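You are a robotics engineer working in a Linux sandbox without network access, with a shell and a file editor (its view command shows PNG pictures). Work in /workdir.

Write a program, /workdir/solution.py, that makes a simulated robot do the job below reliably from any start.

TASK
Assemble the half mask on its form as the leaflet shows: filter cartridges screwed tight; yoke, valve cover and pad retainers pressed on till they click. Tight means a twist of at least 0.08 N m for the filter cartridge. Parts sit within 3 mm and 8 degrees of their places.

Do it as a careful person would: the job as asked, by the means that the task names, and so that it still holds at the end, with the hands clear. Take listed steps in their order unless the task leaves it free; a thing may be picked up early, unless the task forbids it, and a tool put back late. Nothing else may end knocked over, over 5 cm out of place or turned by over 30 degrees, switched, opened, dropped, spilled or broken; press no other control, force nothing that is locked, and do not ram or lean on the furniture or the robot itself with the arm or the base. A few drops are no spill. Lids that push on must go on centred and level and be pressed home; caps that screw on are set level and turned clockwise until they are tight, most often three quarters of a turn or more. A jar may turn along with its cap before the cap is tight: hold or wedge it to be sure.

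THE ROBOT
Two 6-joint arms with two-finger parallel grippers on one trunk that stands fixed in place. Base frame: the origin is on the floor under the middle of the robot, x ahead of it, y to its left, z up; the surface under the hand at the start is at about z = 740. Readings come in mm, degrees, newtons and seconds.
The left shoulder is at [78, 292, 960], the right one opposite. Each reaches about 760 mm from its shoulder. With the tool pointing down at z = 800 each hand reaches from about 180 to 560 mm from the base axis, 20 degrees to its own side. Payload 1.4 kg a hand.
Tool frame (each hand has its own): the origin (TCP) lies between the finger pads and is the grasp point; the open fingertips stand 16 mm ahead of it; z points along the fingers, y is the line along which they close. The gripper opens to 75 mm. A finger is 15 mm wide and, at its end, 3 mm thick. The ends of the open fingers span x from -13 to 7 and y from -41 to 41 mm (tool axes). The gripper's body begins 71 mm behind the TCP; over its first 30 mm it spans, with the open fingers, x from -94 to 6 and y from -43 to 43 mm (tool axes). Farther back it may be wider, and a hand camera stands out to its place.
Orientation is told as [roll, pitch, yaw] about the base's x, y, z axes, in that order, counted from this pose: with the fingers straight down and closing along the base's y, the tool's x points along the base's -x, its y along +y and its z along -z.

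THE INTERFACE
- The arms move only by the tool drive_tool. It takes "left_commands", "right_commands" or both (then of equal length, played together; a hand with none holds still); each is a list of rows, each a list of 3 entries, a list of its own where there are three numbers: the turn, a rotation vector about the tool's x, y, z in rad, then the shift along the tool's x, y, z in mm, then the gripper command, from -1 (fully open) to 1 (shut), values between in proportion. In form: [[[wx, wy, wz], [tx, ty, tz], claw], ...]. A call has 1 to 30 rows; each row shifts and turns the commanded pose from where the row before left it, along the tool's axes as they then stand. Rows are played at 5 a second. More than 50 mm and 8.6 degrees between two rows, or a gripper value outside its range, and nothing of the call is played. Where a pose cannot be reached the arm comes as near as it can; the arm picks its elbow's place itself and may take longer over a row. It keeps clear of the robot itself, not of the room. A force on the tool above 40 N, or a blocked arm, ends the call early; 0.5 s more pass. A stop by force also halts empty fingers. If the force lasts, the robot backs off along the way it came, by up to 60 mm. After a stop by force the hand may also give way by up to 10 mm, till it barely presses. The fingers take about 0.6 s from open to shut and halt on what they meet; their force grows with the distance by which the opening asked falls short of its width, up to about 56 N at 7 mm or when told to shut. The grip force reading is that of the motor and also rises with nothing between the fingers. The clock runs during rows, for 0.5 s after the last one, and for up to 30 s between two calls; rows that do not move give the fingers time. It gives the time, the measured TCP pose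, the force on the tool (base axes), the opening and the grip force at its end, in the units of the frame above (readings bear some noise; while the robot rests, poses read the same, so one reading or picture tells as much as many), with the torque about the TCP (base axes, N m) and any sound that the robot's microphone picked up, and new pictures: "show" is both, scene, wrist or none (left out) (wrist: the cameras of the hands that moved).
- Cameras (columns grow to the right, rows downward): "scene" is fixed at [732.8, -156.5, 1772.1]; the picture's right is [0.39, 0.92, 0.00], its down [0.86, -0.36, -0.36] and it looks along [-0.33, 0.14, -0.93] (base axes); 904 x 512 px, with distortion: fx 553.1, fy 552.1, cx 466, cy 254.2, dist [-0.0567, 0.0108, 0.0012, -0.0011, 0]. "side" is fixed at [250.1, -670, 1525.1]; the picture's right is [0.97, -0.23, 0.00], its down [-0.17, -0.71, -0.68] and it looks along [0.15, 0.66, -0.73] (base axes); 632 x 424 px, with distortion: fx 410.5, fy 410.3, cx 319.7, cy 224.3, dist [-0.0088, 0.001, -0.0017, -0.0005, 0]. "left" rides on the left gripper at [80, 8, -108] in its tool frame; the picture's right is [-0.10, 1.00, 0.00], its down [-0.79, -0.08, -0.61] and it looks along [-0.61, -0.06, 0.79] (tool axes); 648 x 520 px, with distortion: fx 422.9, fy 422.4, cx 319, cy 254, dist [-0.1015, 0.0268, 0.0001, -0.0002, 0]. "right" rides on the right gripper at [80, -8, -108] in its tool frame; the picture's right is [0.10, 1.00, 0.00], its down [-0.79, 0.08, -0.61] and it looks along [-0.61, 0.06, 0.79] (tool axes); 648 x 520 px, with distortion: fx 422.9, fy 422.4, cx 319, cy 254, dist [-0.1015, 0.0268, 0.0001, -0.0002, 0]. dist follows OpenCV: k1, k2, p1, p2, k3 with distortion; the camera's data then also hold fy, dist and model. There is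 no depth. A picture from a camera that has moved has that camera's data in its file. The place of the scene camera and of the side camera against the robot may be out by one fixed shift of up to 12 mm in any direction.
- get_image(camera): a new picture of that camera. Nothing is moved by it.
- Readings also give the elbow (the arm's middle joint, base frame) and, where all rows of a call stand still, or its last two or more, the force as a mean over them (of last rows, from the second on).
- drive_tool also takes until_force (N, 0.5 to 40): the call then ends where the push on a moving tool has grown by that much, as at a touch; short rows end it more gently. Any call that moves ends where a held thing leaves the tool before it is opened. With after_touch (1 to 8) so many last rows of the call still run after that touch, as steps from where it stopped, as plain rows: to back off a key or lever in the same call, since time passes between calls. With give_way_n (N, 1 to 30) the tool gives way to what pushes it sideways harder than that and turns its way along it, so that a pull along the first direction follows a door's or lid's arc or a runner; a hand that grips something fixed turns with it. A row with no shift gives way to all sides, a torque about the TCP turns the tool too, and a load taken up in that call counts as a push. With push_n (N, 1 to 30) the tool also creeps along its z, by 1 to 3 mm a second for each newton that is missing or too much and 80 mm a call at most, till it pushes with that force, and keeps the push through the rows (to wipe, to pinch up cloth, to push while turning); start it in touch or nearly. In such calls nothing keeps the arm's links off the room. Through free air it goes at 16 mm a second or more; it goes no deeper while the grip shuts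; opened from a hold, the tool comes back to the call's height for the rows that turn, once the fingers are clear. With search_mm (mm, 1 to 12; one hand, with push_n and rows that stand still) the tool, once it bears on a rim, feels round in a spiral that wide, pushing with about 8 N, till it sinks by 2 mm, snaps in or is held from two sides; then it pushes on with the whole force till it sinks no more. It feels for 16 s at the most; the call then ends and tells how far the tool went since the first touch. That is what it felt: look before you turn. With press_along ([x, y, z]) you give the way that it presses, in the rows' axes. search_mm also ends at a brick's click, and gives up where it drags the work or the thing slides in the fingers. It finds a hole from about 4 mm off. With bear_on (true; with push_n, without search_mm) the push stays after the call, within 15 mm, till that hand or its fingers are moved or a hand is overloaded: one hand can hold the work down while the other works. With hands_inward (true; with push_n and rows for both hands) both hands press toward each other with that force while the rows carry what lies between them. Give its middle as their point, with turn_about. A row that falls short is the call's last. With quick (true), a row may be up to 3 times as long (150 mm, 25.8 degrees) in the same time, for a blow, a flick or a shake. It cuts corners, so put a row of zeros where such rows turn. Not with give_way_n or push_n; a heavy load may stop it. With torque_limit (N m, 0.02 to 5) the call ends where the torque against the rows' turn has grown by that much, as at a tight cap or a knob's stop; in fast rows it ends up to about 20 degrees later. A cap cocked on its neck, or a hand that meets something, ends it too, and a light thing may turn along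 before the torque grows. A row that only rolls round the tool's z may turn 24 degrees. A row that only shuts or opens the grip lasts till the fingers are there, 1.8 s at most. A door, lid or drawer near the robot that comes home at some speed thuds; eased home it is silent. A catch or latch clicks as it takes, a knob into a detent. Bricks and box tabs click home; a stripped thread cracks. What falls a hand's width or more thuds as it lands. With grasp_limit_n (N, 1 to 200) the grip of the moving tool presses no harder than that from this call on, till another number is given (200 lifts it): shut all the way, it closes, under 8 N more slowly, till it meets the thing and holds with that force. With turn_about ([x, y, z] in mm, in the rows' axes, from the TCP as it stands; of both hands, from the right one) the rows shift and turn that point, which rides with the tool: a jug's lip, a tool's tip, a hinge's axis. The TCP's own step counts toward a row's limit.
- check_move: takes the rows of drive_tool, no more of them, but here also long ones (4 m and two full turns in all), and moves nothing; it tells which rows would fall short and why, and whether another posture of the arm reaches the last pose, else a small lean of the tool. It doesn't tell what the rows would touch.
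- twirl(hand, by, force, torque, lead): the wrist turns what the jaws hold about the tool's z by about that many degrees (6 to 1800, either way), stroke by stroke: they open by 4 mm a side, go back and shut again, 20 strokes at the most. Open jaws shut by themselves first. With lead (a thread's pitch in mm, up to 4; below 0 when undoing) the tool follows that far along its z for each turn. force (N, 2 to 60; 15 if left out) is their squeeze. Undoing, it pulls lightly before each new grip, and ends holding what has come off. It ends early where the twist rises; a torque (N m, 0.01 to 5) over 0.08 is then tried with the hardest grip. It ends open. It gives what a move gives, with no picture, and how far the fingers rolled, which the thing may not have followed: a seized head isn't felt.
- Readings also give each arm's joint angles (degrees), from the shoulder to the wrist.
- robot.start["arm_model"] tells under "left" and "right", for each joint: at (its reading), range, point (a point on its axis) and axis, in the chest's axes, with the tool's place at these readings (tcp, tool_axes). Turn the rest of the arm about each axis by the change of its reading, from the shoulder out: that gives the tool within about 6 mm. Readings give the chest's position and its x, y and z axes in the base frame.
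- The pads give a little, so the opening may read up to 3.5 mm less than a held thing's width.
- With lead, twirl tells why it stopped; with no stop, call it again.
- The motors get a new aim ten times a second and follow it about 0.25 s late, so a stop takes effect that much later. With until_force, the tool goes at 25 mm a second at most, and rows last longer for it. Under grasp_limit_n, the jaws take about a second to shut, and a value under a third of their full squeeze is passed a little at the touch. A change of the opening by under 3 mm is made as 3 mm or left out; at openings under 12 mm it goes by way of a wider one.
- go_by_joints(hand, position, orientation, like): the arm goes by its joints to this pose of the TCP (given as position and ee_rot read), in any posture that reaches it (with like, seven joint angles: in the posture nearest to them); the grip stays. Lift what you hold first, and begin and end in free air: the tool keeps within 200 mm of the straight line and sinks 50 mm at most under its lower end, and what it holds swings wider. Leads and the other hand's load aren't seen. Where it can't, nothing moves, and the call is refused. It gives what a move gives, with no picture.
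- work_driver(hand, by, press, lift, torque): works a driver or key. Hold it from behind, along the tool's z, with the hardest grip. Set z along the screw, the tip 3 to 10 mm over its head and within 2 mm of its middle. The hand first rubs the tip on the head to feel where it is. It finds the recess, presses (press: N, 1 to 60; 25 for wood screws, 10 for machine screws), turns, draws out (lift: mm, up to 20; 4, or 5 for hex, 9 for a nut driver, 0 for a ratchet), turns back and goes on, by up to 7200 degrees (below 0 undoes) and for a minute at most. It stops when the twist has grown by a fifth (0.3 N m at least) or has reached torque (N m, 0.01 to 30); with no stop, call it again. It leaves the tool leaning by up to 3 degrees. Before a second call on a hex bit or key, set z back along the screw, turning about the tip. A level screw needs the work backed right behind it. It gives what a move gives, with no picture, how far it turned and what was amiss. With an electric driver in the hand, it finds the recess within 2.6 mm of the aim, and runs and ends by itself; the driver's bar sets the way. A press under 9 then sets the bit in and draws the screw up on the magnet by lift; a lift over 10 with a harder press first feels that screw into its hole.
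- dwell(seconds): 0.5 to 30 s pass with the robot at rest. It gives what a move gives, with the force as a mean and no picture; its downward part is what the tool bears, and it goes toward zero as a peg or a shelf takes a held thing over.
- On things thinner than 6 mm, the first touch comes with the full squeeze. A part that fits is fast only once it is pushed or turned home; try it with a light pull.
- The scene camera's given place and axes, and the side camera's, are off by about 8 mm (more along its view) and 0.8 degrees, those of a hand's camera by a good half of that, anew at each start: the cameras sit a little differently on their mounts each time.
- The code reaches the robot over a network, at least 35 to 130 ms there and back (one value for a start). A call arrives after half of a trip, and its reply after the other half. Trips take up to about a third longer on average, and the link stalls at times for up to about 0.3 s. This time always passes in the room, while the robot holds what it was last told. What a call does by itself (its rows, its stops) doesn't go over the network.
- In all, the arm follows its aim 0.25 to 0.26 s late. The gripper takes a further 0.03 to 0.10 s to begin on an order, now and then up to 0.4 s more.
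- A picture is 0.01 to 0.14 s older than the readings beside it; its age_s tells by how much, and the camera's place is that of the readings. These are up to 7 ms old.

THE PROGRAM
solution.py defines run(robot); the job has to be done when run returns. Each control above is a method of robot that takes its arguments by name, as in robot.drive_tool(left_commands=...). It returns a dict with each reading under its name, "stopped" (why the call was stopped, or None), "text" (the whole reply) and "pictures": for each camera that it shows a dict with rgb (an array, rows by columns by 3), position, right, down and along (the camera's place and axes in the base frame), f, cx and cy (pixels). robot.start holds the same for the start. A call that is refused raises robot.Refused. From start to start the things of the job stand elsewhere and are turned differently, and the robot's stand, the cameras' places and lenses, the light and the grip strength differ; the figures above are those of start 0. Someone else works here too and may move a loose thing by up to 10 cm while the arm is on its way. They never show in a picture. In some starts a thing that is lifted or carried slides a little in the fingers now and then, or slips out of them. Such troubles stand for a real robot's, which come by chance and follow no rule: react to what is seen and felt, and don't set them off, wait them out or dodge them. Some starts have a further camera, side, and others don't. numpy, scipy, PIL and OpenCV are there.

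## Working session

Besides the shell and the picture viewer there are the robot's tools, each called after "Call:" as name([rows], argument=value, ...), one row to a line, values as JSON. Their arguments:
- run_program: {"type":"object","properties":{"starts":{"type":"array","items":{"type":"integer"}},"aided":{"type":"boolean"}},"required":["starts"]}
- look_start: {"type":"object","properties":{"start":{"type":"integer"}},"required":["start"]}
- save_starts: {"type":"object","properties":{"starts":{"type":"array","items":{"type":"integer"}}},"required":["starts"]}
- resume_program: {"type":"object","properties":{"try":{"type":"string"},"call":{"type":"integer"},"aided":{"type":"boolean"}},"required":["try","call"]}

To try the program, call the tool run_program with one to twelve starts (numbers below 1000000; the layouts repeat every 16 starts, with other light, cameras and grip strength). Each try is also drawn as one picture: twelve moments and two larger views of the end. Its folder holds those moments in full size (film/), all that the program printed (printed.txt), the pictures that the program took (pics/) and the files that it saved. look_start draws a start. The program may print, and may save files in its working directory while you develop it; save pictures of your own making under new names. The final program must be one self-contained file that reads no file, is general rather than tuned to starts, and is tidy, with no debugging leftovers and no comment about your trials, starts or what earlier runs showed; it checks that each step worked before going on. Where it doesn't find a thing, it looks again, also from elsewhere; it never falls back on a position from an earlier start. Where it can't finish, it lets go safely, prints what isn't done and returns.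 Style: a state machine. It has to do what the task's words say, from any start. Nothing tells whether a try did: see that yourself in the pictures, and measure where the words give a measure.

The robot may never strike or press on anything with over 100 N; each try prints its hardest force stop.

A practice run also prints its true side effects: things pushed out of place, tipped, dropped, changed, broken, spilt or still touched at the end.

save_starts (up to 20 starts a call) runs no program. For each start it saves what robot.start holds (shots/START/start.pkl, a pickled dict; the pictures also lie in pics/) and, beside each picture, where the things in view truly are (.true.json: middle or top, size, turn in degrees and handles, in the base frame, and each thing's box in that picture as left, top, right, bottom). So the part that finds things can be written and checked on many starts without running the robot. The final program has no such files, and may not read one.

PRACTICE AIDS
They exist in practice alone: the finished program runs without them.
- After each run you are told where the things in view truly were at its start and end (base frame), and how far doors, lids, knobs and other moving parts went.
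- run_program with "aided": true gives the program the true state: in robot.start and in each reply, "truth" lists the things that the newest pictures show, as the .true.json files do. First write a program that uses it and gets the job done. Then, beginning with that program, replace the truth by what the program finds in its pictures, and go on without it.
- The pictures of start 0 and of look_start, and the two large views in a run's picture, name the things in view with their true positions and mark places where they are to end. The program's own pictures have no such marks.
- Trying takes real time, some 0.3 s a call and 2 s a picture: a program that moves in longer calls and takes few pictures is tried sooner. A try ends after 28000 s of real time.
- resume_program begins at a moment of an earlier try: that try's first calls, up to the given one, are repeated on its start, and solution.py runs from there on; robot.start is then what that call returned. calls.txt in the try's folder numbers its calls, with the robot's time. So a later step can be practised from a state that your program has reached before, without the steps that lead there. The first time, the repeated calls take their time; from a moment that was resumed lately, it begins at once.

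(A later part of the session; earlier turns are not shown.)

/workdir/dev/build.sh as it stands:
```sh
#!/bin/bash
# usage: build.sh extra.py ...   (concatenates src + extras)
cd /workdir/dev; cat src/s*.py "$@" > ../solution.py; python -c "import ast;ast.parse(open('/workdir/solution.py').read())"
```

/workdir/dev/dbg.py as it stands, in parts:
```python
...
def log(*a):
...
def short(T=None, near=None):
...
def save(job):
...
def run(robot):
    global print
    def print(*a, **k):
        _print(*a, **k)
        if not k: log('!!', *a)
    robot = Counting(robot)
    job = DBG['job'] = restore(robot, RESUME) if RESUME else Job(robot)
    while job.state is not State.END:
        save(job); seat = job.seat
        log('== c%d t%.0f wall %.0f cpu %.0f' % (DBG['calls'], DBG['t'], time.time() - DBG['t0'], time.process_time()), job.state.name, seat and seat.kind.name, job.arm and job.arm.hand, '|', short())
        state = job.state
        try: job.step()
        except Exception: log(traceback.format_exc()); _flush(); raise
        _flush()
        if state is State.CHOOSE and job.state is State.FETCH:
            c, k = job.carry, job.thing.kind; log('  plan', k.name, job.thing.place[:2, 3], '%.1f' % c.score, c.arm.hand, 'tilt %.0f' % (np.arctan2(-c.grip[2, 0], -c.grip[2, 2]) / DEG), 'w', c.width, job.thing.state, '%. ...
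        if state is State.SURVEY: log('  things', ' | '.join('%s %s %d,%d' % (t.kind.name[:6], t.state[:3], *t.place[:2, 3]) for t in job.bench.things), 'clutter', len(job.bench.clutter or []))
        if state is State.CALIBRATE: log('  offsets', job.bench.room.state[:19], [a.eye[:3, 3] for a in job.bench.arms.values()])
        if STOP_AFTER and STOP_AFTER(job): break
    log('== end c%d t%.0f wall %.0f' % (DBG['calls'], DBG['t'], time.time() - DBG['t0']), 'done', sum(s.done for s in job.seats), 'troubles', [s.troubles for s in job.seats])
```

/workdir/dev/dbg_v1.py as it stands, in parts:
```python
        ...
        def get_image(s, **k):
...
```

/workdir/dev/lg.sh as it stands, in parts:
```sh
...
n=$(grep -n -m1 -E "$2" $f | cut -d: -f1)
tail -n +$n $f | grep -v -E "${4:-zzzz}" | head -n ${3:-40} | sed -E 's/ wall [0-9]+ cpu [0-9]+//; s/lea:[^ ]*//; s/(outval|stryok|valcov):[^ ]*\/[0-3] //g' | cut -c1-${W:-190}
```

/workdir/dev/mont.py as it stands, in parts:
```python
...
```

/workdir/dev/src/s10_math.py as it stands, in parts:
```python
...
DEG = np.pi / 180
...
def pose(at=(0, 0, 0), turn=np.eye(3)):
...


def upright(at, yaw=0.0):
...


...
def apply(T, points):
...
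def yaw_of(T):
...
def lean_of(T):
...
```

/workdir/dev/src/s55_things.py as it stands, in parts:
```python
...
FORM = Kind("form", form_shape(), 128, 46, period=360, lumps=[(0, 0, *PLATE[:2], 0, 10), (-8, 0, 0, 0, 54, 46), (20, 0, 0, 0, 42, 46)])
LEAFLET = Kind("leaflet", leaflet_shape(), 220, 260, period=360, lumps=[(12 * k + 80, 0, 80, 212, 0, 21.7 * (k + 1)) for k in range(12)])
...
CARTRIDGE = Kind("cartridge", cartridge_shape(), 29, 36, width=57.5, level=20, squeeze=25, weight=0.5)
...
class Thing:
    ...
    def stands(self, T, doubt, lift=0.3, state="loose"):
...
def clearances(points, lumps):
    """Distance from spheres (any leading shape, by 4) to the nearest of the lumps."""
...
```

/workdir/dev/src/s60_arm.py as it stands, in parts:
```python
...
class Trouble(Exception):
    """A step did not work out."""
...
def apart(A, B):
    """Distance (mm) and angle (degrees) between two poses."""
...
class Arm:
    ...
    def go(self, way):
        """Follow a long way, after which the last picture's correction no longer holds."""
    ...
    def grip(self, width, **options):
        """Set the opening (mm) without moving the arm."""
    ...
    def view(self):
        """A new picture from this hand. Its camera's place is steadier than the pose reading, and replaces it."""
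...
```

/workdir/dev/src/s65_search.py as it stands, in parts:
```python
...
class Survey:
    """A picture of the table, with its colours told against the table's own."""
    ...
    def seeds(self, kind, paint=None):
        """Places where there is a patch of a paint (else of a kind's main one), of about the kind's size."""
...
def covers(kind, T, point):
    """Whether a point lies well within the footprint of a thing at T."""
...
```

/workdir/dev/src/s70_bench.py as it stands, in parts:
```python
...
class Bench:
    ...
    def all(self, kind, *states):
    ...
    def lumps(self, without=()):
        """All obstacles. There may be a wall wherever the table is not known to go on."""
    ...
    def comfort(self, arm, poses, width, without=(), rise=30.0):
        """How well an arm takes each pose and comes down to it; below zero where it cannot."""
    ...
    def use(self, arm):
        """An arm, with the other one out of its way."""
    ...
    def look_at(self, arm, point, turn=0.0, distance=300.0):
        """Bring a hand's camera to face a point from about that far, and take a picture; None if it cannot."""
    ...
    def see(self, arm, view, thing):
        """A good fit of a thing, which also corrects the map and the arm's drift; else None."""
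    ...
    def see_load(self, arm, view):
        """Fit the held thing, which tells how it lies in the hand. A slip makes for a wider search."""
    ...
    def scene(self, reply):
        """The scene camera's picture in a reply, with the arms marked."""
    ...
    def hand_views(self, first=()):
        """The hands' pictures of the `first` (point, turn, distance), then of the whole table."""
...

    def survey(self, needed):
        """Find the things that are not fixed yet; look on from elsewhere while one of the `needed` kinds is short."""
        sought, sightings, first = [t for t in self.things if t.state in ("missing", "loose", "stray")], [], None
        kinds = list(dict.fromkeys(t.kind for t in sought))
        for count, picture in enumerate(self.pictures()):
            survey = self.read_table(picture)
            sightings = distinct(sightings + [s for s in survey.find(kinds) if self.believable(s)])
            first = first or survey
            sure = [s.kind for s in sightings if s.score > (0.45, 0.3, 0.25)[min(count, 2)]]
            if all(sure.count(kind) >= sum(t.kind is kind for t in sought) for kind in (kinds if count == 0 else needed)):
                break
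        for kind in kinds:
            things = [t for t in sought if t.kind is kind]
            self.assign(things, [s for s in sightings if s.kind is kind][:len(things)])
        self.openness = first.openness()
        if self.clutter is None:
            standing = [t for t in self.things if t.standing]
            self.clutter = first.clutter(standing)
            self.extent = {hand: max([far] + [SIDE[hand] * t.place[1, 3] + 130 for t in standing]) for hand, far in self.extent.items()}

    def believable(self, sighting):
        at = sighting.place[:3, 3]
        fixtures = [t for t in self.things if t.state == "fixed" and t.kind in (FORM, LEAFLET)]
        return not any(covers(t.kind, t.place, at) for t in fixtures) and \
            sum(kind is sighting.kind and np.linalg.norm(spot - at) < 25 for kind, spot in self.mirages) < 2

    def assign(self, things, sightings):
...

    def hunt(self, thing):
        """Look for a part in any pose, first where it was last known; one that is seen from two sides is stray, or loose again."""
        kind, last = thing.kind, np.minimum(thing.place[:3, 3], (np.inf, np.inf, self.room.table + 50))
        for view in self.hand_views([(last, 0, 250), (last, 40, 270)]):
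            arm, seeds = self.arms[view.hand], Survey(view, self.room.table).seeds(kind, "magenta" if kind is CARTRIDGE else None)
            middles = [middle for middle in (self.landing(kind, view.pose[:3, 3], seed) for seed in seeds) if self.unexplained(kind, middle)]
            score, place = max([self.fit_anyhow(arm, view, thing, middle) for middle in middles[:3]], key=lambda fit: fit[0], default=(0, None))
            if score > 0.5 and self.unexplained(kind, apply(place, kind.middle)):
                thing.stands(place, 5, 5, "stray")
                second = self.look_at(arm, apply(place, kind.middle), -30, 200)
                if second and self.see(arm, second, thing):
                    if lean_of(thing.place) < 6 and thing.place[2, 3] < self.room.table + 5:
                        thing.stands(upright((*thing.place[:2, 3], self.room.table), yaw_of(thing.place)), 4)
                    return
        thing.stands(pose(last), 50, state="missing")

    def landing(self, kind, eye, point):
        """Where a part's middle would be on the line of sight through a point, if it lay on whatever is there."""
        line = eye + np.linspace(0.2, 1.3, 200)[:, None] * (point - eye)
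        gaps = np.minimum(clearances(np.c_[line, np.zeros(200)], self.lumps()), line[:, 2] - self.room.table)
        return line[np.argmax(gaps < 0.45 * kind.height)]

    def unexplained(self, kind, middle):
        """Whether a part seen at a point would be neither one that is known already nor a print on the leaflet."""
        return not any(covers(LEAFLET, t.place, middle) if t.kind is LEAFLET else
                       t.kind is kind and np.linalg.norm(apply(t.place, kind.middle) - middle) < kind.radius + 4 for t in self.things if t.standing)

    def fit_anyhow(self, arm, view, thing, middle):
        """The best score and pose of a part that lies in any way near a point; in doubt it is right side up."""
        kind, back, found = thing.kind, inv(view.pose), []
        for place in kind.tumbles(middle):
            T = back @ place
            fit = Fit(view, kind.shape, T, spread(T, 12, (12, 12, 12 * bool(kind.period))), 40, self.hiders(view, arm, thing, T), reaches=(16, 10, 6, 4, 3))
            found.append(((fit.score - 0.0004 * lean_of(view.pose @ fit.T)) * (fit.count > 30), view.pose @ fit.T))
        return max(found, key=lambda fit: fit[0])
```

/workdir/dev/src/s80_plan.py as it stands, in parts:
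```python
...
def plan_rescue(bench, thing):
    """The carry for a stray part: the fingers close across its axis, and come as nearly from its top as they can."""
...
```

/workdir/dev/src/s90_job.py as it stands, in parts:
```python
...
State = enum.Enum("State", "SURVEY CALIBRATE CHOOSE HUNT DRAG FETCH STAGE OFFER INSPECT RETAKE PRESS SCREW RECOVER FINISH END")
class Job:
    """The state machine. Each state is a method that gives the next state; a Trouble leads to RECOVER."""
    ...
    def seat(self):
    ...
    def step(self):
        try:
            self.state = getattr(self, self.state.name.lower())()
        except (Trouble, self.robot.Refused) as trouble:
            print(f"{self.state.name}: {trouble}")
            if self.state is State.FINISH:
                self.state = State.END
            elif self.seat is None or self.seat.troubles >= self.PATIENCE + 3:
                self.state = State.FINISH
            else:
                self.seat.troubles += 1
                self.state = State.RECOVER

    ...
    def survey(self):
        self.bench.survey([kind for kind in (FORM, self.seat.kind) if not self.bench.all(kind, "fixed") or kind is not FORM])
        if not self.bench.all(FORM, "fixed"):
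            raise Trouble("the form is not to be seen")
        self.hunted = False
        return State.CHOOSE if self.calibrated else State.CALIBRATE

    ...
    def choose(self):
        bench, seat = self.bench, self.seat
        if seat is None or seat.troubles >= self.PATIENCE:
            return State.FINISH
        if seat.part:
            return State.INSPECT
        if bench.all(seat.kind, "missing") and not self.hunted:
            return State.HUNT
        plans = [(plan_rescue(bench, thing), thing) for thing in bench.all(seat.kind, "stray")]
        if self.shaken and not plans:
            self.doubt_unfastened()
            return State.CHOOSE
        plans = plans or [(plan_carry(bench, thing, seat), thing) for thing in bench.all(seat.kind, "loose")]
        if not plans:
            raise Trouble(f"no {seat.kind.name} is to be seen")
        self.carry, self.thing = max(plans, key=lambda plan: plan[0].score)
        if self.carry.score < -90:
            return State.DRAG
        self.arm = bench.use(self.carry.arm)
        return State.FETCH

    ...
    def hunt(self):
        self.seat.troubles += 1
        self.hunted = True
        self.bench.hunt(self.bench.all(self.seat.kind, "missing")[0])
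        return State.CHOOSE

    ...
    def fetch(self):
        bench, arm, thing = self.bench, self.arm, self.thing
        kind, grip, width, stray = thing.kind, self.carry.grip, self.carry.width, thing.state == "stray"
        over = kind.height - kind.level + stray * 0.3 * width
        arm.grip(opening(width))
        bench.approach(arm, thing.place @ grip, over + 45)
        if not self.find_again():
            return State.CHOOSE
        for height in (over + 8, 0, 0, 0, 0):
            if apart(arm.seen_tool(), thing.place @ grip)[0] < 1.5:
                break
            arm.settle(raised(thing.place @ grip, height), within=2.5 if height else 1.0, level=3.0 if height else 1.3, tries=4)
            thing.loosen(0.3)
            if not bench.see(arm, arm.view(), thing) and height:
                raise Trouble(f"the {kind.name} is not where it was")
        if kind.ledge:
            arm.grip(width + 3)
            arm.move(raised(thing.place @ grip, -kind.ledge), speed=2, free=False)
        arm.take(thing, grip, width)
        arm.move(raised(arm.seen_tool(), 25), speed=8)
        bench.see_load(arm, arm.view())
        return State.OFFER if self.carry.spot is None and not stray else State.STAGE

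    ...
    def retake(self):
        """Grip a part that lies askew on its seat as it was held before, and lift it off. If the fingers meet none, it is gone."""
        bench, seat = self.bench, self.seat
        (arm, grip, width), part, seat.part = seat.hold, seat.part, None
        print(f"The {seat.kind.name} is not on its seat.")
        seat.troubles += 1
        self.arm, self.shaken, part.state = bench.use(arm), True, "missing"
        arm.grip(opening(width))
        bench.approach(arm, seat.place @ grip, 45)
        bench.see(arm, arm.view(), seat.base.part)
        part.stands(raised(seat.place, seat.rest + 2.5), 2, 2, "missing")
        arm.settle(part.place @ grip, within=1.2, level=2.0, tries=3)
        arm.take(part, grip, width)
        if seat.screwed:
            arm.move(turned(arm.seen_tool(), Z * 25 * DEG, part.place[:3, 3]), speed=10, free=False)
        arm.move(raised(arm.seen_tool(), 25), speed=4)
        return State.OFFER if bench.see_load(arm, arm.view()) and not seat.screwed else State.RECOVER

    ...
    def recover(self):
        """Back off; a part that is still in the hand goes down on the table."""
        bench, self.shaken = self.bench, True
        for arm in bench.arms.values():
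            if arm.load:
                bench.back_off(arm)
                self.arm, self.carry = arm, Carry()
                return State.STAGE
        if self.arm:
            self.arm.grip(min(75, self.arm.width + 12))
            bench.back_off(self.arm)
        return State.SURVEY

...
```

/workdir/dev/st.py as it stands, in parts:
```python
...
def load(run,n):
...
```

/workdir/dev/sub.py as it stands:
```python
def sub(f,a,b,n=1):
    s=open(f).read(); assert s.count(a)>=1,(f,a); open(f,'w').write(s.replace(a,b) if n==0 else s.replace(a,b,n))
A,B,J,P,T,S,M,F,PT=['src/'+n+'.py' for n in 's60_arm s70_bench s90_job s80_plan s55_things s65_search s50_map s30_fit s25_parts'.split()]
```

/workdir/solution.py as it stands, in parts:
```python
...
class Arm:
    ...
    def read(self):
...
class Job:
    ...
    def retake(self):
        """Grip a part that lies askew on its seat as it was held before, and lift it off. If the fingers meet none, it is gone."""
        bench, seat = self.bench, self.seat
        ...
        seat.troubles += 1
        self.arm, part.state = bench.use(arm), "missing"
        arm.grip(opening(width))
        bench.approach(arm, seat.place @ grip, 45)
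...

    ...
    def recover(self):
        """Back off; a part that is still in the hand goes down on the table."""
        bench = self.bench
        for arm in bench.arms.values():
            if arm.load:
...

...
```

```bash
cd /workdir/dev; python - <<'E'
from sub import *
sub(J,'''        return State.OFFER if bench.see_load(arm, arm.view()) and not seat.screwed else State.RECOVER''','''        bench.see_load(arm, arm.view())
        return State.RECOVER''')
sub(J,"self.arm, self.shaken, part.state = bench.use(arm), True, \"missing\"","self.arm, part.state = bench.use(arm), \"missing\"")
sub(J,"and lift it off. If the fingers meet none, it is gone.","and lift it off to begin anew. If the fingers meet none, it is gone.")
E
cat > drop.py <<'E'
DROPS = {}
_offer = Job.offer
def offer_(self):
    todo = DROPS.get(self.seats.index(self.seat))
    if not todo: return _offer(self)
    lean, at, height = todo.pop(0); bench, arm = self.bench, self.arm; kind = arm.load.kind
    if at[0] < 150: at = apply(self.seats[0].place, (*at, 0))[:2]
    Rs = Rotation.random(30000, random_state=len(todo)).as_matrix(); leans = np.arccos((Rs @ arm.in_hand[:3, 2])[:, 2]) / DEG
    Rs = Rs[np.abs(leans - lean) < 6]; T = None
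    for h in range(height, 300, 15):
        poses = np.array([pose(np.r_[at, bench.room.table + h] - R @ apply(arm.in_hand, kind.middle), R) for R in Rs])
        ok = (bench.comfort(arm, poses, 75) > 6) & (np.abs(Rs[:, 2, 1]) < .45) & (Rs[:, 2, 2] < .1)
        for k in sorted(np.flatnonzero(ok), key=lambda k: apart(poses[k], arm.tool)[1])[:8]:
            way = bench.way(arm, poses[k])
            if way is not None: T = poses[k]; break
        if T is not None: break
    if T is None: log('no drop pose'); return _offer(self)
    arm.go(way); thing, arm.load = arm.load, None; arm.grip(75)
    log('DROPPED', kind.name, lean, at, h); self.seat.troubles = 0
    thing.stands(arm.tool @ arm.in_hand, 50, state='missing'); raise Trouble('dropped')
Job.offer = offer_
E
cat > cfg4.py <<'E'
RESUME='/workdir/runs/052_start118/state_427.pkl'
DROPS={7: [(70, (400, -280), 50), (130, (420, -300), 60), (20, (-60, 70), 110), (10, (-20, -20), 130)]}
STOP_AFTER = lambda job: job.state is State.SCREW
E
./build.sh dbg.py drop.py cfg4.py
```

```text
(no output)
```

Call:
resume_program(try="052_start118", call=427, aided=true)

```text
start 118: the program crashed; ended at 669 s after 0 calls; force stops 0; side effects: none; picture: runs/053_start118/film.png
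truly, at the start (base frame, mm): mask facepiece middle [584.0, 98.0, 773.0], turned -93.0 degrees; inlet valve middle [474.0, 23.0, 748.0], turned 118.0 degrees; inlet valve middle [416.0, 12.0, 748.0], turned -50.0 degrees; outlet valve middle [517.0, 232.0, 748.0], turned 135.0 degrees; dust pad middle [379.0, -85.0, 745.0], turned 36.0 degrees; dust pad middle [336.0, -224.0, 745.0], turned -86.0 degrees; valve cover middle [344.0, -3.0, 752.0], turned 90.0 degrees; strap yoke middle [325.0, 112.0, 746.0], turned -60.0 degrees; filter cartridge middle [470.0, -255.0, 758.0], turned -6.0 degrees; pad retainer middle [241.0, -309.0, 747.0], turned 74.0 degrees; filter cartridge middle [478.0, -375.0, 758.0], turned 152.0 degrees; pad retainer middle [597.0, -337.0, 747.0], turned 102.0 degrees
truly, at the end (base frame, mm): mask facepiece middle [553.0, -120.0, 783.0], turned -90.0 degrees; inlet valve middle [555.0, -160.0, 820.0], turned 94.0 degrees; inlet valve middle [555.0, -80.0, 820.0], turned -60.0 degrees; outlet valve middle [514.0, -120.0, 820.0], turned 103.0 degrees; dust pad middle [379.0, -85.0, 745.0], turned 36.0 degrees; dust pad middle [336.0, -224.0, 745.0], turned -86.0 degrees; valve cover middle [513.0, -120.0, 821.0], turned 66.0 degrees; strap yoke middle [594.0, -120.0, 808.0], turned -89.0 degrees; filter cartridge middle [470.0, -255.0, 758.0], turned -6.0 degrees; pad retainer middle [241.0, -309.0, 747.0], turned 74.0 degrees; filter cartridge middle [555.0, -80.0, 826.0], turned 3.0 degrees; pad retainer middle [597.0, -337.0, 747.0], turned 102.0 degrees; leaflet middle [833.0, -218.0, 873.0], turned -98.0 degrees
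Traceback (most recent call last):
  File "solution.py", line 2321, in run
    try: job.step()
         ~~~~~~~~^^
  File "solution.py", line 1818, in step
    self.state = getattr(self, self.state.name.lower())()
                 ~~~~~~~~~~~~~~~~~~~~~~~~~~~~~~~~~~~~~~^^
  File "solution.py", line 1919, in fetch
    over = kind.height - kind.level + stray * 0.3 * width
                                      ~~~~~~~~~~~~^~~~~~~
TypeError: unsupported operand type(s) for *: 'float' and 'NoneType'
```

```bash
cd /workdir/dev; python - <<'E'
s=open('dbg.py').read()
s=s.replace("    while job.state is not State.END:\n        save(job)","    if RESUME and job.state is State.FETCH: job.state = State.CHOOSE\n    while job.state is not State.END:\n        save(job)")
open('dbg.py','w').write(s)
E
./build.sh dbg.py drop.py cfg4.py; grep -c "RESUME and job.state" ../solution.py
```

```text
1
```

Call:
resume_program(try="052_start118", call=427, aided=true)

```text
start 118: the program ran to its end; ended at 1521 s after 382 calls; force stops 0; side effects: none; picture: runs/054_start118/film.png
truly, at the start (base frame, mm): mask facepiece middle [584.0, 98.0, 773.0], turned -93.0 degrees; inlet valve middle [474.0, 23.0, 748.0], turned 118.0 degrees; inlet valve middle [416.0, 12.0, 748.0], turned -50.0 degrees; outlet valve middle [517.0, 232.0, 748.0], turned 135.0 degrees; dust pad middle [379.0, -85.0, 745.0], turned 36.0 degrees; dust pad middle [336.0, -224.0, 745.0], turned -86.0 degrees; valve cover middle [344.0, -3.0, 752.0], turned 90.0 degrees; strap yoke middle [325.0, 112.0, 746.0], turned -60.0 degrees; filter cartridge middle [470.0, -255.0, 758.0], turned -6.0 degrees; pad retainer middle [241.0, -309.0, 747.0], turned 74.0 degrees; filter cartridge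 middle [478.0, -375.0, 758.0], turned 152.0 degrees; pad retainer middle [597.0, -337.0, 747.0], turned 102.0 degrees
truly, at the end (base frame, mm): mask facepiece middle [553.0, -120.0, 783.0], turned -90.0 degrees; inlet valve middle [555.0, -160.0, 820.0], turned 94.0 degrees; outlet valve middle [514.0, -120.0, 820.0], turned 103.0 degrees; dust pad middle [379.0, -85.0, 745.0], turned 36.0 degrees; dust pad middle [336.0, -224.0, 745.0], turned -86.0 degrees; valve cover middle [513.0, -120.0, 821.0], turned 66.0 degrees; strap yoke middle [594.0, -120.0, 808.0], turned -89.0 degrees; filter cartridge middle [555.0, -160.0, 832.0], turned -64.0 degrees; pad retainer middle [241.0, -309.0, 747.0], turned 74.0 degrees; filter cartridge middle [555.0, -80.0, 826.0], turned 3.0 degrees; pad retainer middle [597.0, -337.0, 747.0], turned 102.0 degrees; leaflet middle [833.0, -218.0, 873.0], turned -98.0 degrees
OFFER: dropped
FETCH: the cartridge is not where it was
FETCH: the cartridge is not where it was
FETCH: the cartridge is not where it was
FETCH: the cartridge is not where it was
DRAG: the cartridge is out of reach
DRAG: the cartridge is out of reach
DRAG: the cartridge is out of reach
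```

```bash
cd /workdir/dev; grep -v -E 'things|settle|work|relax|grip \[|sight|jump' ../runs/054_start118/log.txt | sed -E 's/ wall [0-9]+ cpu [0-9]+//; s/lea:[^ ]*//; s/(outval|stryok|valcov|inlval|masfac):[^ ]*\/[0-3] //g; s/filcar:555,-80,826\/[0-9]\/0//; s/drift.*//' | cut -c1-150 | head -120
```

```text
== c427 t669 CHOOSE cartridge right | 
  plan cartridge [ 477.88 -247.64] 22.2 right tilt 20 w 57.5 loose 0 spot None
== c427 t669 FETCH cartridge right | 
    v000 see cartridge OK s 0.85 n 330 sur 0.7 at [ 478.5 -248.1  739.6] 0.0 
    v001 see cartridge OK s 0.86 n 321 sur 1.0 at [ 478.8 -248.1  739.5] 0.0 
    v002 see cartridge OK s 0.83 n 336 sur 0.9 at [ 478.8 -248.1  739.5] 0.0 
    v003 load cartridge OK s 0.83 n 304 sur 0.5 moved [ 0.1  0.1 -0.3] [ 0.1  0.1 -0. ] w 56.3
== c443 t692 OFFER cartridge right | filcar:470,-256,782/-6/0  
DROPPED cartridge 70 (400, -280) 50
!! OFFER: dropped
== c445 t701 RECOVER cartridge right | filcar:470,-256,782/-6/0  
== c447 t705 SURVEY cartridge right | filcar:470,-256,782/-6/0  
== c469 t756 CHOOSE cartridge right | filcar:349,-373,766/47/52 
== c469 t756 CHOOSE inlet valve right | filcar:349,-373,766/47/52 
== c469 t756 INSPECT inlet valve right | filcar:349,-373,766/47/52 
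    v009 see facepiece OK s 0.86 n 116 sur 0.9 at [ 559.8 -111.4  749.7] 1.4 
    v009 see inlet valve FAIL s 0.00 n 0 sur 0.0 at [ 562.7 -151.2  812.4] 0.0 
   measure inlet valve None
    v010 see facepiece OK s 0.79 n 262 sur 0.8 at [ 559.7 -111.7  749.7] 1.1 
    v010 see inlet valve OK s 0.66 n 58 sur 0.6 at [ 563.2 -151.3  812.1] 0.0 
   measure inlet valve [ 1.31  1.03 -0.56]
== c473 t763 CHOOSE cartridge right | filcar:349,-373,766/47/52  
  plan cartridge [667.03 -21.58] 17.3 left tilt 57 w 57.5 loose 0 spot [380.  30.]
== c474 t769 FETCH cartridge left | filcar:349,-373,766/47/52  
    v011 see cartridge FAIL s 0.22 n 255 sur 1.0 at [667.  -21.6 739.4] 0.0 
!! FETCH: the cartridge is not where it was
== c478 t777 RECOVER cartridge left | filcar:349,-373,766/47/52  
== c480 t782 SURVEY cartridge left | filcar:349,-373,766/47/52  
== c503 t836 CHOOSE cartridge left | filcar:349,-373,766/47/52 
== c503 t836 CHOOSE inlet valve left | filcar:349,-373,766/47/52 
== c503 t836 INSPECT inlet valve left | filcar:349,-373,766/47/52 
    v017 see facepiece OK s 0.81 n 120 sur 0.7 at [ 559.6 -112.   749.7] 1.2 
    v017 see inlet valve FAIL s 0.00 n 0 sur 0.0 at [ 562.4 -151.7  812.4] 0.0 
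   measure inlet valve None
    v018 see facepiece OK s 0.72 n 286 sur 0.5 at [ 559.5 -112.   749.8] 1.0 
    v018 see inlet valve OK s 0.66 n 57 sur 0.6 at [ 562.4 -151.9  812.3] 0.0 
   measure inlet valve [ 1.03  0.93 -0.54]
== c507 t842 CHOOSE cartridge right | filcar:349,-373,766/47/52  
  plan cartridge [669.17 -20.44] 17.2 left tilt 57 w 57.5 loose 0 spot [380.  30.]
== c508 t848 FETCH cartridge left | filcar:349,-373,766/47/52  
    v019 see cartridge FAIL s 0.22 n 293 sur 2.1 at [669.2 -20.4 739.4] 0.0 
!! FETCH: the cartridge is not where it was
== c512 t856 RECOVER cartridge left | filcar:349,-373,766/47/52  
== c514 t862 SURVEY cartridge left | filcar:349,-373,766/47/52  
== c543 t926 CHOOSE cartridge left | filcar:349,-373,766/47/52 
== c543 t926 CHOOSE inlet valve left | filcar:349,-373,766/47/52 
== c543 t926 INSPECT inlet valve left | filcar:349,-373,766/47/52 
    v027 see facepiece OK s 0.67 n 177 sur 1.6 at [ 559.2 -112.3  749.5] 0.8 
    v027 see inlet valve OK s 0.80 n 46 sur 0.9 at [ 562.1 -152.1  811.8] 0.0 
   measure inlet valve [0.58 1.33 0.41]
== c544 t926 CHOOSE cartridge right | filcar:349,-373,766/47/52 
  plan cartridge [ 356.01 -384.85] 21.7 right tilt 20 w 57.5 loose 0 spot None
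== c544 t926 FETCH cartridge right | filcar:349,-373,766/47/52 
    v028 see cartridge FAIL s 0.30 n 330 sur 1.5 at [ 356.  -384.8  739.2] 0.0 
!! FETCH: the cartridge is not where it was
== c547 t932 RECOVER cartridge right | filcar:349,-373,766/47/52 
== c549 t937 SURVEY cartridge right | filcar:349,-373,766/47/52 
== c577 t997 CHOOSE cartridge right | filcar:349,-373,766/47/52 
== c577 t997 CHOOSE inlet valve right | filcar:349,-373,766/47/52 
== c577 t997 INSPECT inlet valve right | filcar:349,-373,766/47/52 
    v036 see facepiece OK s 0.65 n 195 sur 1.5 at [ 559.3 -112.2  749.4] 0.8 
    v036 see inlet valve OK s 0.72 n 66 sur 0.4 at [ 561.9 -152.2  812. ] 0.0 
   measure inlet valve [1.94 1.5  2.19]
== c578 t997 CHOOSE cartridge right | filcar:349,-373,766/47/52 
  plan cartridge [ 355.73 -385.42] 21.7 right tilt 20 w 57.5 loose 0 spot None
== c578 t997 FETCH cartridge right | filcar:349,-373,766/47/52 
    v037 see cartridge FAIL s 0.31 n 330 sur 1.5 at [ 355.7 -385.4  739.2] 0.0 
!! FETCH: the cartridge is not where it was
== c581 t1003 RECOVER cartridge right | filcar:349,-373,766/47/52 
== c583 t1008 SURVEY cartridge right | filcar:349,-373,766/47/52 
== c614 t1074 CHOOSE cartridge right | filcar:349,-373,766/47/52  
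== c614 t1074 CHOOSE inlet valve right | filcar:349,-373,766/47/52  
== c614 t1074 INSPECT inlet valve right | filcar:349,-373,766/47/52  
    v046 see facepiece FAIL s 0.00 n 0 sur 0.0 at [ 559.3 -112.2  749.4] 0.8 
    v046 see inlet valve FAIL s 0.00 n 0 sur 0.0 at [ 561.9 -152.2  812. ] 0.0 
   measure inlet valve None
    v047 see facepiece OK s 0.70 n 287 sur 0.8 at [ 559.4 -111.8  749.6] 1.0 
    v047 see inlet valve OK s 0.71 n 51 sur 1.0 at [ 562.2 -151.5  812.1] 0.0 
   measure inlet valve [ 0.34  0.78 -0.02]
== c618 t1080 CHOOSE cartridge right | filcar:349,-373,766/47/52  
== c618 t1080 DRAG cartridge right | filcar:349,-373,766/47/52  
!! DRAG: the cartridge is out of reach
== c618 t1080 RECOVER cartridge right | filcar:349,-373,766/47/52  
== c619 t1082 SURVEY cartridge right | filcar:349,-373,766/47/52  
== c650 t1149 CHOOSE cartridge right | filcar:349,-373,766/47/52  
== c650 t1149 CHOOSE inlet valve right | filcar:349,-373,766/47/52  
== c650 t1149 INSPECT inlet valve right | filcar:349,-373,766/47/52  
    v056 see facepiece FAIL s 0.00 n 0 sur 0.0 at [ 559.4 -112.   749.5] 1.0 
    v056 see inlet valve FAIL s 0.00 n 0 sur 0.0 at [ 562.1 -151.9  812.1] 0.0 
   measure inlet valve None
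    v057 see facepiece OK s 0.77 n 263 sur 0.6 at [ 559.4 -112.   749.5] 1.0 
    v057 see inlet valve OK s 0.72 n 49 sur 0.7 at [ 562.1 -151.9  812.1] 0.0 
   measure inlet valve [0.19 0.7  0.25]
== c654 t1155 CHOOSE cartridge right | filcar:349,-373,766/47/52  
== c654 t1155 DRAG cartridge right | filcar:349,-373,766/47/52  
!! DRAG: the cartridge is out of reach
== c654 t1155 RECOVER cartridge right | filcar:349,-373,766/47/52  
== c656 t1160 SURVEY cartridge right | filcar:349,-373,766/47/52  
== c687 t1227 CHOOSE cartridge right | filcar:349,-373,766/47/52  
== c687 t1227 CHOOSE inlet valve right | filcar:349,-373,766/47/52  
== c687 t1227 INSPECT inlet valve right | filcar:349,-373,766/47/52  
    v066 see facepiece FAIL s 0.00 n 0 sur 0.0 at [ 559.4 -112.   749.5] 1.0 
    v066 see inlet valve FAIL s 0.00 n 0 sur 0.0 at [ 562.1 -151.9  812.1] 0.0 
   measure inlet valve None
    v067 see facepiece OK s 0.72 n 290 sur 0.5 at [ 559.4 -112.   749.5] 1.0 
    v067 see inlet valve OK s 0.68 n 57 sur 0.6 at [ 562.1 -151.9  812.1] 0.0 
   measure inlet valve [ 0.91  0.86 -0.48]
== c691 t1232 CHOOSE cartridge right | filcar:349,-373,766/47/52  
== c691 t1232 DRAG cartridge right | filcar:349,-373,766/47/52  
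!! DRAG: the cartridge is out of reach
== c691 t1232 RECOVER cartridge right | filcar:349,-373,766/47/52  
== c693 t1238 SURVEY cartridge right | filcar:349,-373,766/47/52  
== c724 t1305 CHOOSE cartridge right | filcar:349,-373,766/47/52  
== c724 t1305 HUNT cartridge right | filcar:349,-373,766/47/52  
    v076 anyhow [ 525. -100.  849.] -> 0.40 [ 523. -102.  841.] lean 124 | filcar:349,-373,766/47/52  
    v077 anyhow [ 542. -125.  848.] -> 0.51 [ 550. -103.  841.] lean 3 | filcar:349,-373,766/47/52  
    v078 see cartridge FAIL s 0.34 n 331 sur 1.8 at [ 550.2 -101.8  823.4] -0.0 
    v081 anyhow [ 370. -420.  755.] -> 0.81 [ 377. -419.  754.] lean 48 | filcar:349,-373,766/47/52 
    v082 anyhow [538. -34. 836.] -> 0.92 [560. -68. 826.] lean 0 | filcar:349,-373,766/47/52 
    v083 anyhow [506. -87. 845.] -> 0.78 [554. -74. 827.] lean 3 | filcar:349,-373,766/47/52 
```

```bash
cd /workdir/dev; grep -v -E 'things|work|relax|grip \[|sight|jump' ../runs/054_start118/log.txt | sed -n '/HUNT/,$p' | sed -E 's/ wall [0-9]+ cpu [0-9]+//; s/lea:[^ ]*//; s/(outval|stryok|valcov|inlval|masfac):[^ ]*\/[0-3] //g; s/filcar:555,-80,826\/[0-9]\/0//; s/drift.*//' | cut -c1-150 | tail -n +6 | head -50; python vv.py 054_start118 76 77 81 84 c2 s0.5
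```

```text
    v082 anyhow [538. -34. 836.] -> 0.92 [560. -68. 826.] lean 0 | filcar:349,-373,766/47/52 
    v083 anyhow [506. -87. 845.] -> 0.78 [554. -74. 827.] lean 3 | filcar:349,-373,766/47/52 
    v083 anyhow [ 354. -362.  755.] -> 0.92 [ 362. -370.  762.] lean 51 | filcar:349,-373,766/47/52 
    v084 see cartridge OK s 0.82 n 376 sur 0.6 at [ 367.  -358.   753.7] 4.0 
== c754 t1432 CHOOSE cartridge right | filcar:349,-373,766/47/52 
  plan cartridge [ 367.05 -357.95] 10.4 right tilt -19 w 57.5 stray 51 spot None
== c754 t1432 FETCH cartridge right | filcar:349,-373,766/47/52 
    v085 see cartridge OK s 0.82 n 200 sur 0.6 at [ 366.7 -358.8  752.3] 4.1 
      settle 1 [-0.2 -0.2 -0.6]
    v086 see cartridge OK s 0.76 n 312 sur 0.2 at [ 366.8 -358.3  752.5] 4.2 
      settle 2 [ 0.8 -0.6  0.8]
    v087 see cartridge OK s 0.78 n 294 sur 0.4 at [ 367.  -357.6  753.4] 4.2 
    v088 load cartridge OK s 0.83 n 266 sur 0.6 moved [-0.2  0.   0. ] [ 0.4 -0.9  0.1] w 56.3
== c772 t1458 STAGE cartridge right | filcar:348,-374,791/48/53 
    v089 load cartridge OK s 0.68 n 271 sur 0.6 moved [ 0.2 -0.2 -0.1] [0.2 0.2 0.1] w 56.3
    v090 see cartridge OK s 0.62 n 305 sur 0.8 at [ 404.4 -330.   739.3] 0.0 
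== c780 t1477 CHOOSE cartridge right |  
== c780 t1477 CHOOSE inlet valve right |  
== c780 t1477 INSPECT inlet valve right |  
    v091 see facepiece FAIL s 0.00 n 0 sur 0.0 at [ 559.4 -112.   749.6] 1.0 
    v091 see inlet valve FAIL s 0.00 n 0 sur 0.0 at [ 562.2 -151.9  812.2] 0.0 
   measure inlet valve None
    v092 see facepiece OK s 0.76 n 282 sur 0.4 at [ 559.4 -112.   749.6] 1.0 
    v092 see inlet valve OK s 0.67 n 57 sur 0.4 at [ 562.2 -151.9  812.2] 0.0 
   measure inlet valve [ 0.71  0.76 -0.28]
== c784 t1485 CHOOSE cartridge right |  
  plan cartridge [ 404.41 -329.98] 22.0 right tilt 20 w 57.5 loose 0 spot None
== c784 t1485 FETCH cartridge right |  
    v093 see cartridge OK s 0.84 n 330 sur 0.7 at [ 404.3 -330.5  739.1] 0.0 
      settle 1 [-0.2  0.2 -0.6]
    v094 see cartridge OK s 0.84 n 321 sur 0.8 at [ 404.5 -330.4  738.9] 0.0 
      settle 1 [0.4 0.5 0.2]
    v095 see cartridge OK s 0.85 n 337 sur 1.6 at [ 404.5 -330.4  738.9] 0.0 
    v096 load cartridge OK s 0.89 n 307 sur 0.2 moved [ 0.1 -0.  -0.1] [ 0.1 -0.  -0.1] w 57.0
== c799 t1505 OFFER cartridge right | filcar:394,-335,783/-80/0  
no drop pose
    v097 see facepiece OK s 0.60 n 202 sur 0.5 at [ 559.4 -111.7  749.4] 1.0 
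    v097 load cartridge OK s 0.86 n 311 sur 0.3 moved [-0.  -0.1 -0.1] [ 0.2 -0.1 -0.1] w 57.0
      settle 1 [-0.  -0.1  1.6]
    v098 see facepiece OK s 0.64 n 181 sur 0.5 at [ 559.4 -111.7  749.4] 1.0 
    v098 load cartridge OK s 0.87 n 310 sur 0.4 moved [ 0.  0. -0.] [-0.  0.  0.] w 57.0
== c808 t1521 INSPECT cartridge right | filcar:555,-160,844/-64/0  
    v099 see facepiece OK s 0.62 n 73 sur 0.6 at [ 559.4 -111.7  749.4] 1.0 
    v099 see cartridge OK s 0.77 n 325 sur 0.8 at [ 562.2 -151.8  812.8] 0.0 
   measure cartridge [0.3  0.08 5.73]
== end c809 t1521 wall 576 done 7 troubles [0, 0, 0, 0, 0, 0, 0, 9, 0, 0, 0, 0]
```

View /tmp/v.png

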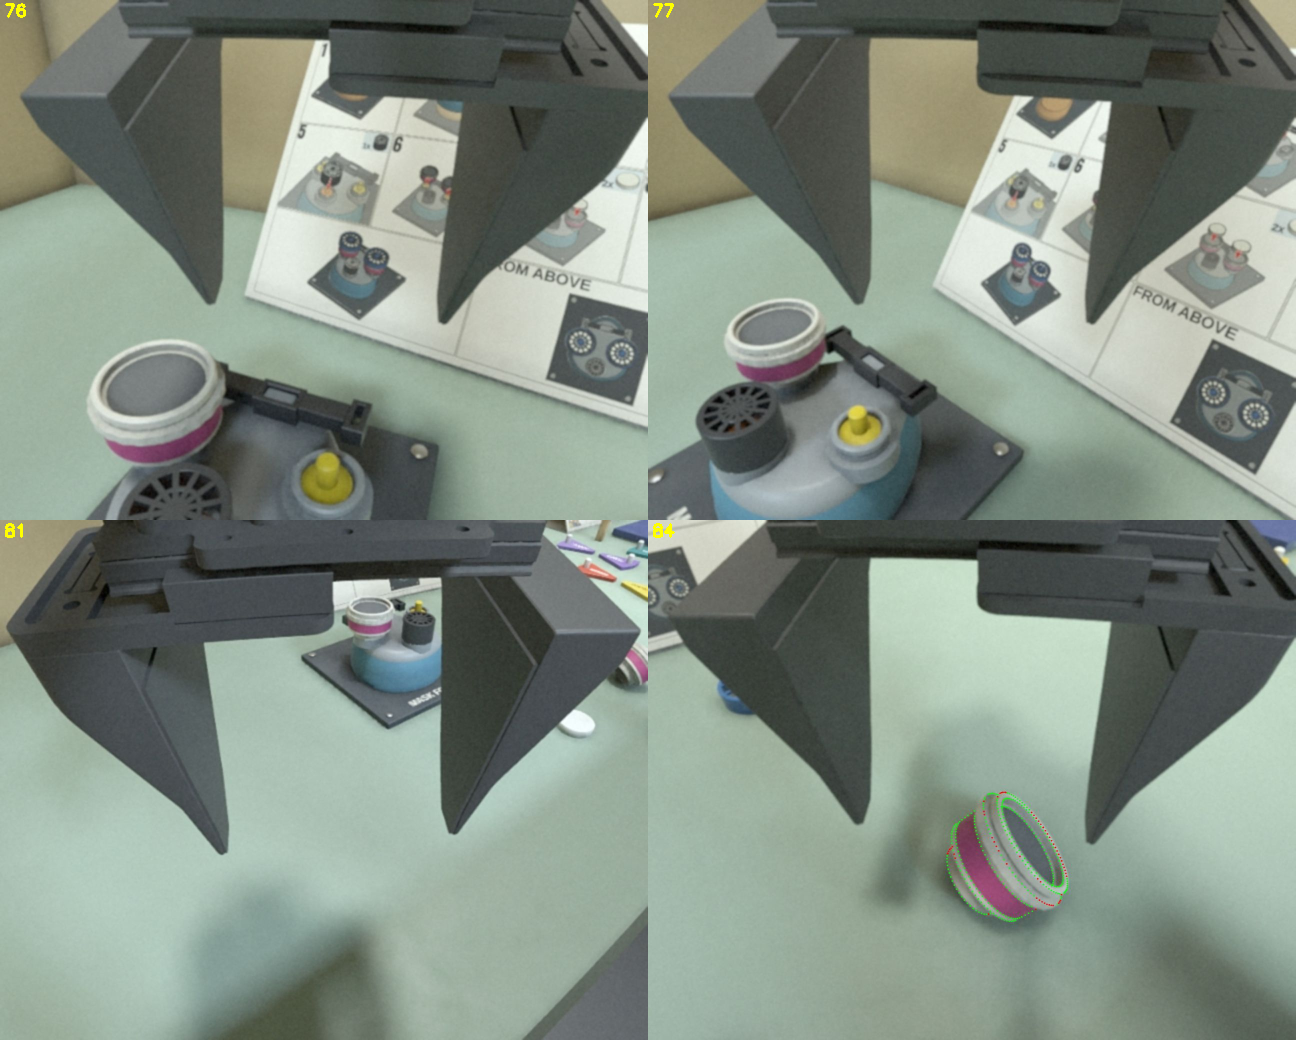

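```bash
cd /workdir/dev; python - <<'E'
from sub import *
s=open(B).read(); a=s.index('    def hunt(self, thing):'); b=s.index('    def fit_anyhow(')
open(B,'w').write(s[:a]+'''    def hunt(self, thing):
        """Look for a part in any pose, first where it was last known. One that is seen from two sides is stray, or loose again."""
        kind, last = thing.kind, np.minimum(thing.place[:3, 3], (np.inf, np.inf, self.room.table + 50))
        clues = self.clues(kind, self.scene(self.robot.get_image(camera="scene")))
        for view in self.hand_views([(point, turn, 250) for turn in (0, 40) for point in [last, *clues[:2]]]):
            arm = self.arms[view.hand]
            for clue in self.clues(kind, view)[:3]:
                score, place = self.fit_anyhow(arm, view, thing, clue)
                if score < 0.55 or not self.unexplained(kind, apply(place, kind.middle)[None]):
                    continue
                thing.stands(place, 10, 8, "stray")
                second = self.look_at(arm, apply(place, kind.middle), -30, 200)
                if second and self.see(arm, second, thing):
                    if lean_of(thing.place) < 6 and thing.place[2, 3] < self.room.table + 5:
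                        thing.stands(upright((*thing.place[:2, 3], self.room.table), yaw_of(thing.place)), 4)
                    return True
                break
        thing.stands(pose(last), 50, state="missing")
        return False

    def clues(self, kind, picture):
        """Where a part's middle may be: on the line of sight to a patch of its colour, lying on whatever is there."""
        survey, eye, found = Survey(picture, self.room.table), picture.pose[:3, 3], []
        for seed in (survey.seeds(kind, "magenta") if kind is CARTRIDGE else []) + survey.seeds(kind):
            line = seed + np.arange(160, -50, -2)[:, None] * (eye - seed) / (eye - seed)[2]
            gaps = np.minimum(clearances(np.c_[line, np.zeros(len(line))], self.lumps()), line[:, 2] - self.room.table)
            middle = line[np.argmax(gaps < 0.45 * kind.height)]
            if self.unexplained(kind, line) and gaps[0] > 0 and all(np.linalg.norm(middle - other) > kind.radius for other in found):
                found.append(middle)
        return found

    def unexplained(self, kind, points):
        """Whether none of the points lies in a known part of this kind."""
        return all(np.linalg.norm(points - apply(t.place, kind.middle), axis=1).min() > kind.radius for t in self.all(kind, "loose", "fixed"))

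'''+s[b:])
sub(B,'''    def survey(self, needed):
        """Find the things that are not fixed yet; look on from elsewhere while one of the `needed` kinds is short."""
''','''    def survey(self, needed, wary=None):
        """Find the things that are not fixed yet; look on from elsewhere while one of the `needed` kinds is short.
        A part of the kind `wary` may have overturned, so only plain sightings count for it."""
''')
sub(B,"if self.believable(s)])","if self.believable(s, s.kind is wary)])")
sub(B,'''    def believable(self, sighting):
        at = sighting.place[:3, 3]
        fixtures = [t for t in self.things if t.state == "fixed" and t.kind in (FORM, LEAFLET)]
        return not any(covers(t.kind, t.place, at) for t in fixtures) and \\
            sum(kind is sighting.kind and np.linalg.norm(spot - at) < 25 for kind, spot in self.mirages) < 2
''','''    def believable(self, sighting, wary):
        at = sighting.place[:3, 3]
        fixtures = [t for t in self.things if t.state == "fixed" and t.kind in (FORM, LEAFLET)]
        known = any(apart(t.place, sighting.place)[0] < 12 for t in self.all(sighting.kind, "loose"))
        mirages = sum(kind is sighting.kind and np.linalg.norm(spot - at) < 25 for kind, spot in self.mirages)
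        doubtful = wary and not known and (sighting.score < 0.4 or mirages)
        return mirages < 2 and not doubtful and not any(covers(t.kind, t.place, at) for t in fixtures)
''')
sub(J,'''        self.bench.survey([kind for kind in (FORM, self.seat.kind) if not self.bench.all(kind, "fixed") or kind is not FORM])
        if not self.bench.all(FORM, "fixed"):
''','''        """After a trouble, a part that does not show plainly is left to the hunt, unless that has just failed."""
        bench, kind = self.bench, self.seat.kind
        if self.calibrated and self.seat.troubles and not self.hunted:
            bench.survey([], wary=kind)
        else:
            bench.survey([kind] if bench.all(FORM, "fixed") else [FORM, kind])
        if not bench.all(FORM, "fixed"):
''')
sub(J,'''        if bench.all(seat.kind, "missing") and not self.hunted:
            return State.HUNT
        plans = [(plan_rescue(bench, thing), thing) for thing in bench.all(seat.kind, "stray")]
        if self.shaken and not plans:
''','''        plans = [(plan_rescue(bench, thing), thing) for thing in bench.all(seat.kind, "stray")]
        if not plans and bench.all(seat.kind, "missing") and not self.hunted:
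            return State.HUNT
        if not plans and self.shaken:
''')
sub(J,'''        self.hunted = True
        self.bench.hunt(self.bench.all(self.seat.kind, "missing")[0])
''','''        self.hunted, self.shaken = not self.bench.hunt(self.bench.all(self.seat.kind, "missing")[0]), True
''')
sub(J,"bench, self.shaken = self.bench, True\n","bench = self.bench\n")
sub(J,"self.arm, part.state = bench.use(arm), \"missing\"","self.arm, self.shaken, part.state = bench.use(arm), True, \"missing\"")
sub(J,'''                self.seat.troubles += 1
                self.state = State.RECOVER''','''                self.seat.troubles += 1
                self.state, self.shaken = State.RECOVER, self.shaken or self.state is State.OFFER''')
s=open('drop.py').read()
s=s.replace("Rs = Rs[np.abs(leans - lean) < 6]; T = None\n    for h in range(height, 300, 15):\n","All = Rs; T = None\n    for less, h in itertools.product((0, 10, 20, 30), range(height, 200, 20)):\n        Rs = All[np.abs(leans - lean + less) < 5]\n").replace("< .45) & (Rs[:, 2, 2] < .1)","< .7) & (Rs[:, 2, 2] < .5)").replace("kind.name, lean, at, h","kind.name, lean - less, at, h")
open('drop.py','w').write(s)
E
cat > cfg4.py <<'E'
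RESUME='/workdir/runs/052_start118/state_427.pkl'
DROPS={7: [(140, (400, -200), 60), (110, (420, -300), 90), (20, (-60, 70), 110), (10, (-20, -20), 140)]}
STOP_AFTER = lambda job: job.state is State.SCREW
E
./build.sh dbg.py drop.py cfg4.py
cat > hl.sh <<'E'
#!/bin/bash
# hl.sh RUN [from] [n]: short log of hunts
grep -E '^==|^!!|DROPPED|anyhow|plan |FAIL|no drop' /workdir/runs/$1*/log.txt | sed -n "/${2:-==}/,\$p" | grep -v -E 'CHOOSE|RECOVER' | sed -E 's/ wall [0-9]+ cpu [0-9]+//; s/lea:[^ ]*//; s/(outval|stryok|valcov|inlval|masfac):[^ ]*,(783|808|82[01])\/[-0-9]*\/[0-3] ?//g; s/(filcar:[-0-9,]*,826|duspad:[-0-9,]*,844|padret:[-0-9,]*,845)\/[-0-9]*\/[0-2] ?//g; s/drift.*//; s/ +/ /g' | cut -c1-140 | head -n ${3:-70}
E
chmod +x hl.sh
```

```text
(no output)
```

Call:
resume_program(try="052_start118", call=427, aided=true)

```text
start 118: the program ran to its end; ended at 1176 s after 220 calls; force stops 0; side effects: none; picture: runs/055_start118/film.png
truly, at the start (base frame, mm): mask facepiece middle [584.0, 98.0, 773.0], turned -93.0 degrees; inlet valve middle [474.0, 23.0, 748.0], turned 118.0 degrees; inlet valve middle [416.0, 12.0, 748.0], turned -50.0 degrees; outlet valve middle [517.0, 232.0, 748.0], turned 135.0 degrees; dust pad middle [379.0, -85.0, 745.0], turned 36.0 degrees; dust pad middle [336.0, -224.0, 745.0], turned -86.0 degrees; valve cover middle [344.0, -3.0, 752.0], turned 90.0 degrees; strap yoke middle [325.0, 112.0, 746.0], turned -60.0 degrees; filter cartridge middle [470.0, -255.0, 758.0], turned -6.0 degrees; pad retainer middle [241.0, -309.0, 747.0], turned 74.0 degrees; filter cartridge middle [478.0, -375.0, 758.0], turned 152.0 degrees; pad retainer middle [597.0, -337.0, 747.0], turned 102.0 degrees
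truly, at the end (base frame, mm): mask facepiece middle [554.0, -121.0, 783.0], turned -90.0 degrees; inlet valve middle [556.0, -161.0, 820.0], turned 93.0 degrees; dust pad middle [379.0, -85.0, 745.0], turned 36.0 degrees; dust pad middle [336.0, -224.0, 745.0], turned -86.0 degrees; valve cover middle [514.0, -121.0, 821.0], turned 66.0 degrees; strap yoke middle [595.0, -121.0, 808.0], turned -89.0 degrees; filter cartridge middle [547.0, -135.0, 840.0], turned 146.0 degrees; pad retainer middle [241.0, -309.0, 747.0], turned 74.0 degrees; filter cartridge middle [556.0, -81.0, 826.0], turned 3.0 degrees; pad retainer middle [597.0, -337.0, 747.0], turned 102.0 degrees
OFFER: dropped
OFFER: dropped
OFFER: dropped
OFFER: dropped
DRAG: the cartridge is out of reach
DRAG: the cartridge is out of reach
DRAG: the cartridge is out of reach
DRAG: the cartridge is out of reach
Not done: the cartridge is not fitted.
Not done: the dust pad is not fitted.
Not done: the dust pad is not fitted.
Not done: the retainer is not fitted.
Not done: the retainer is not fitted.
```

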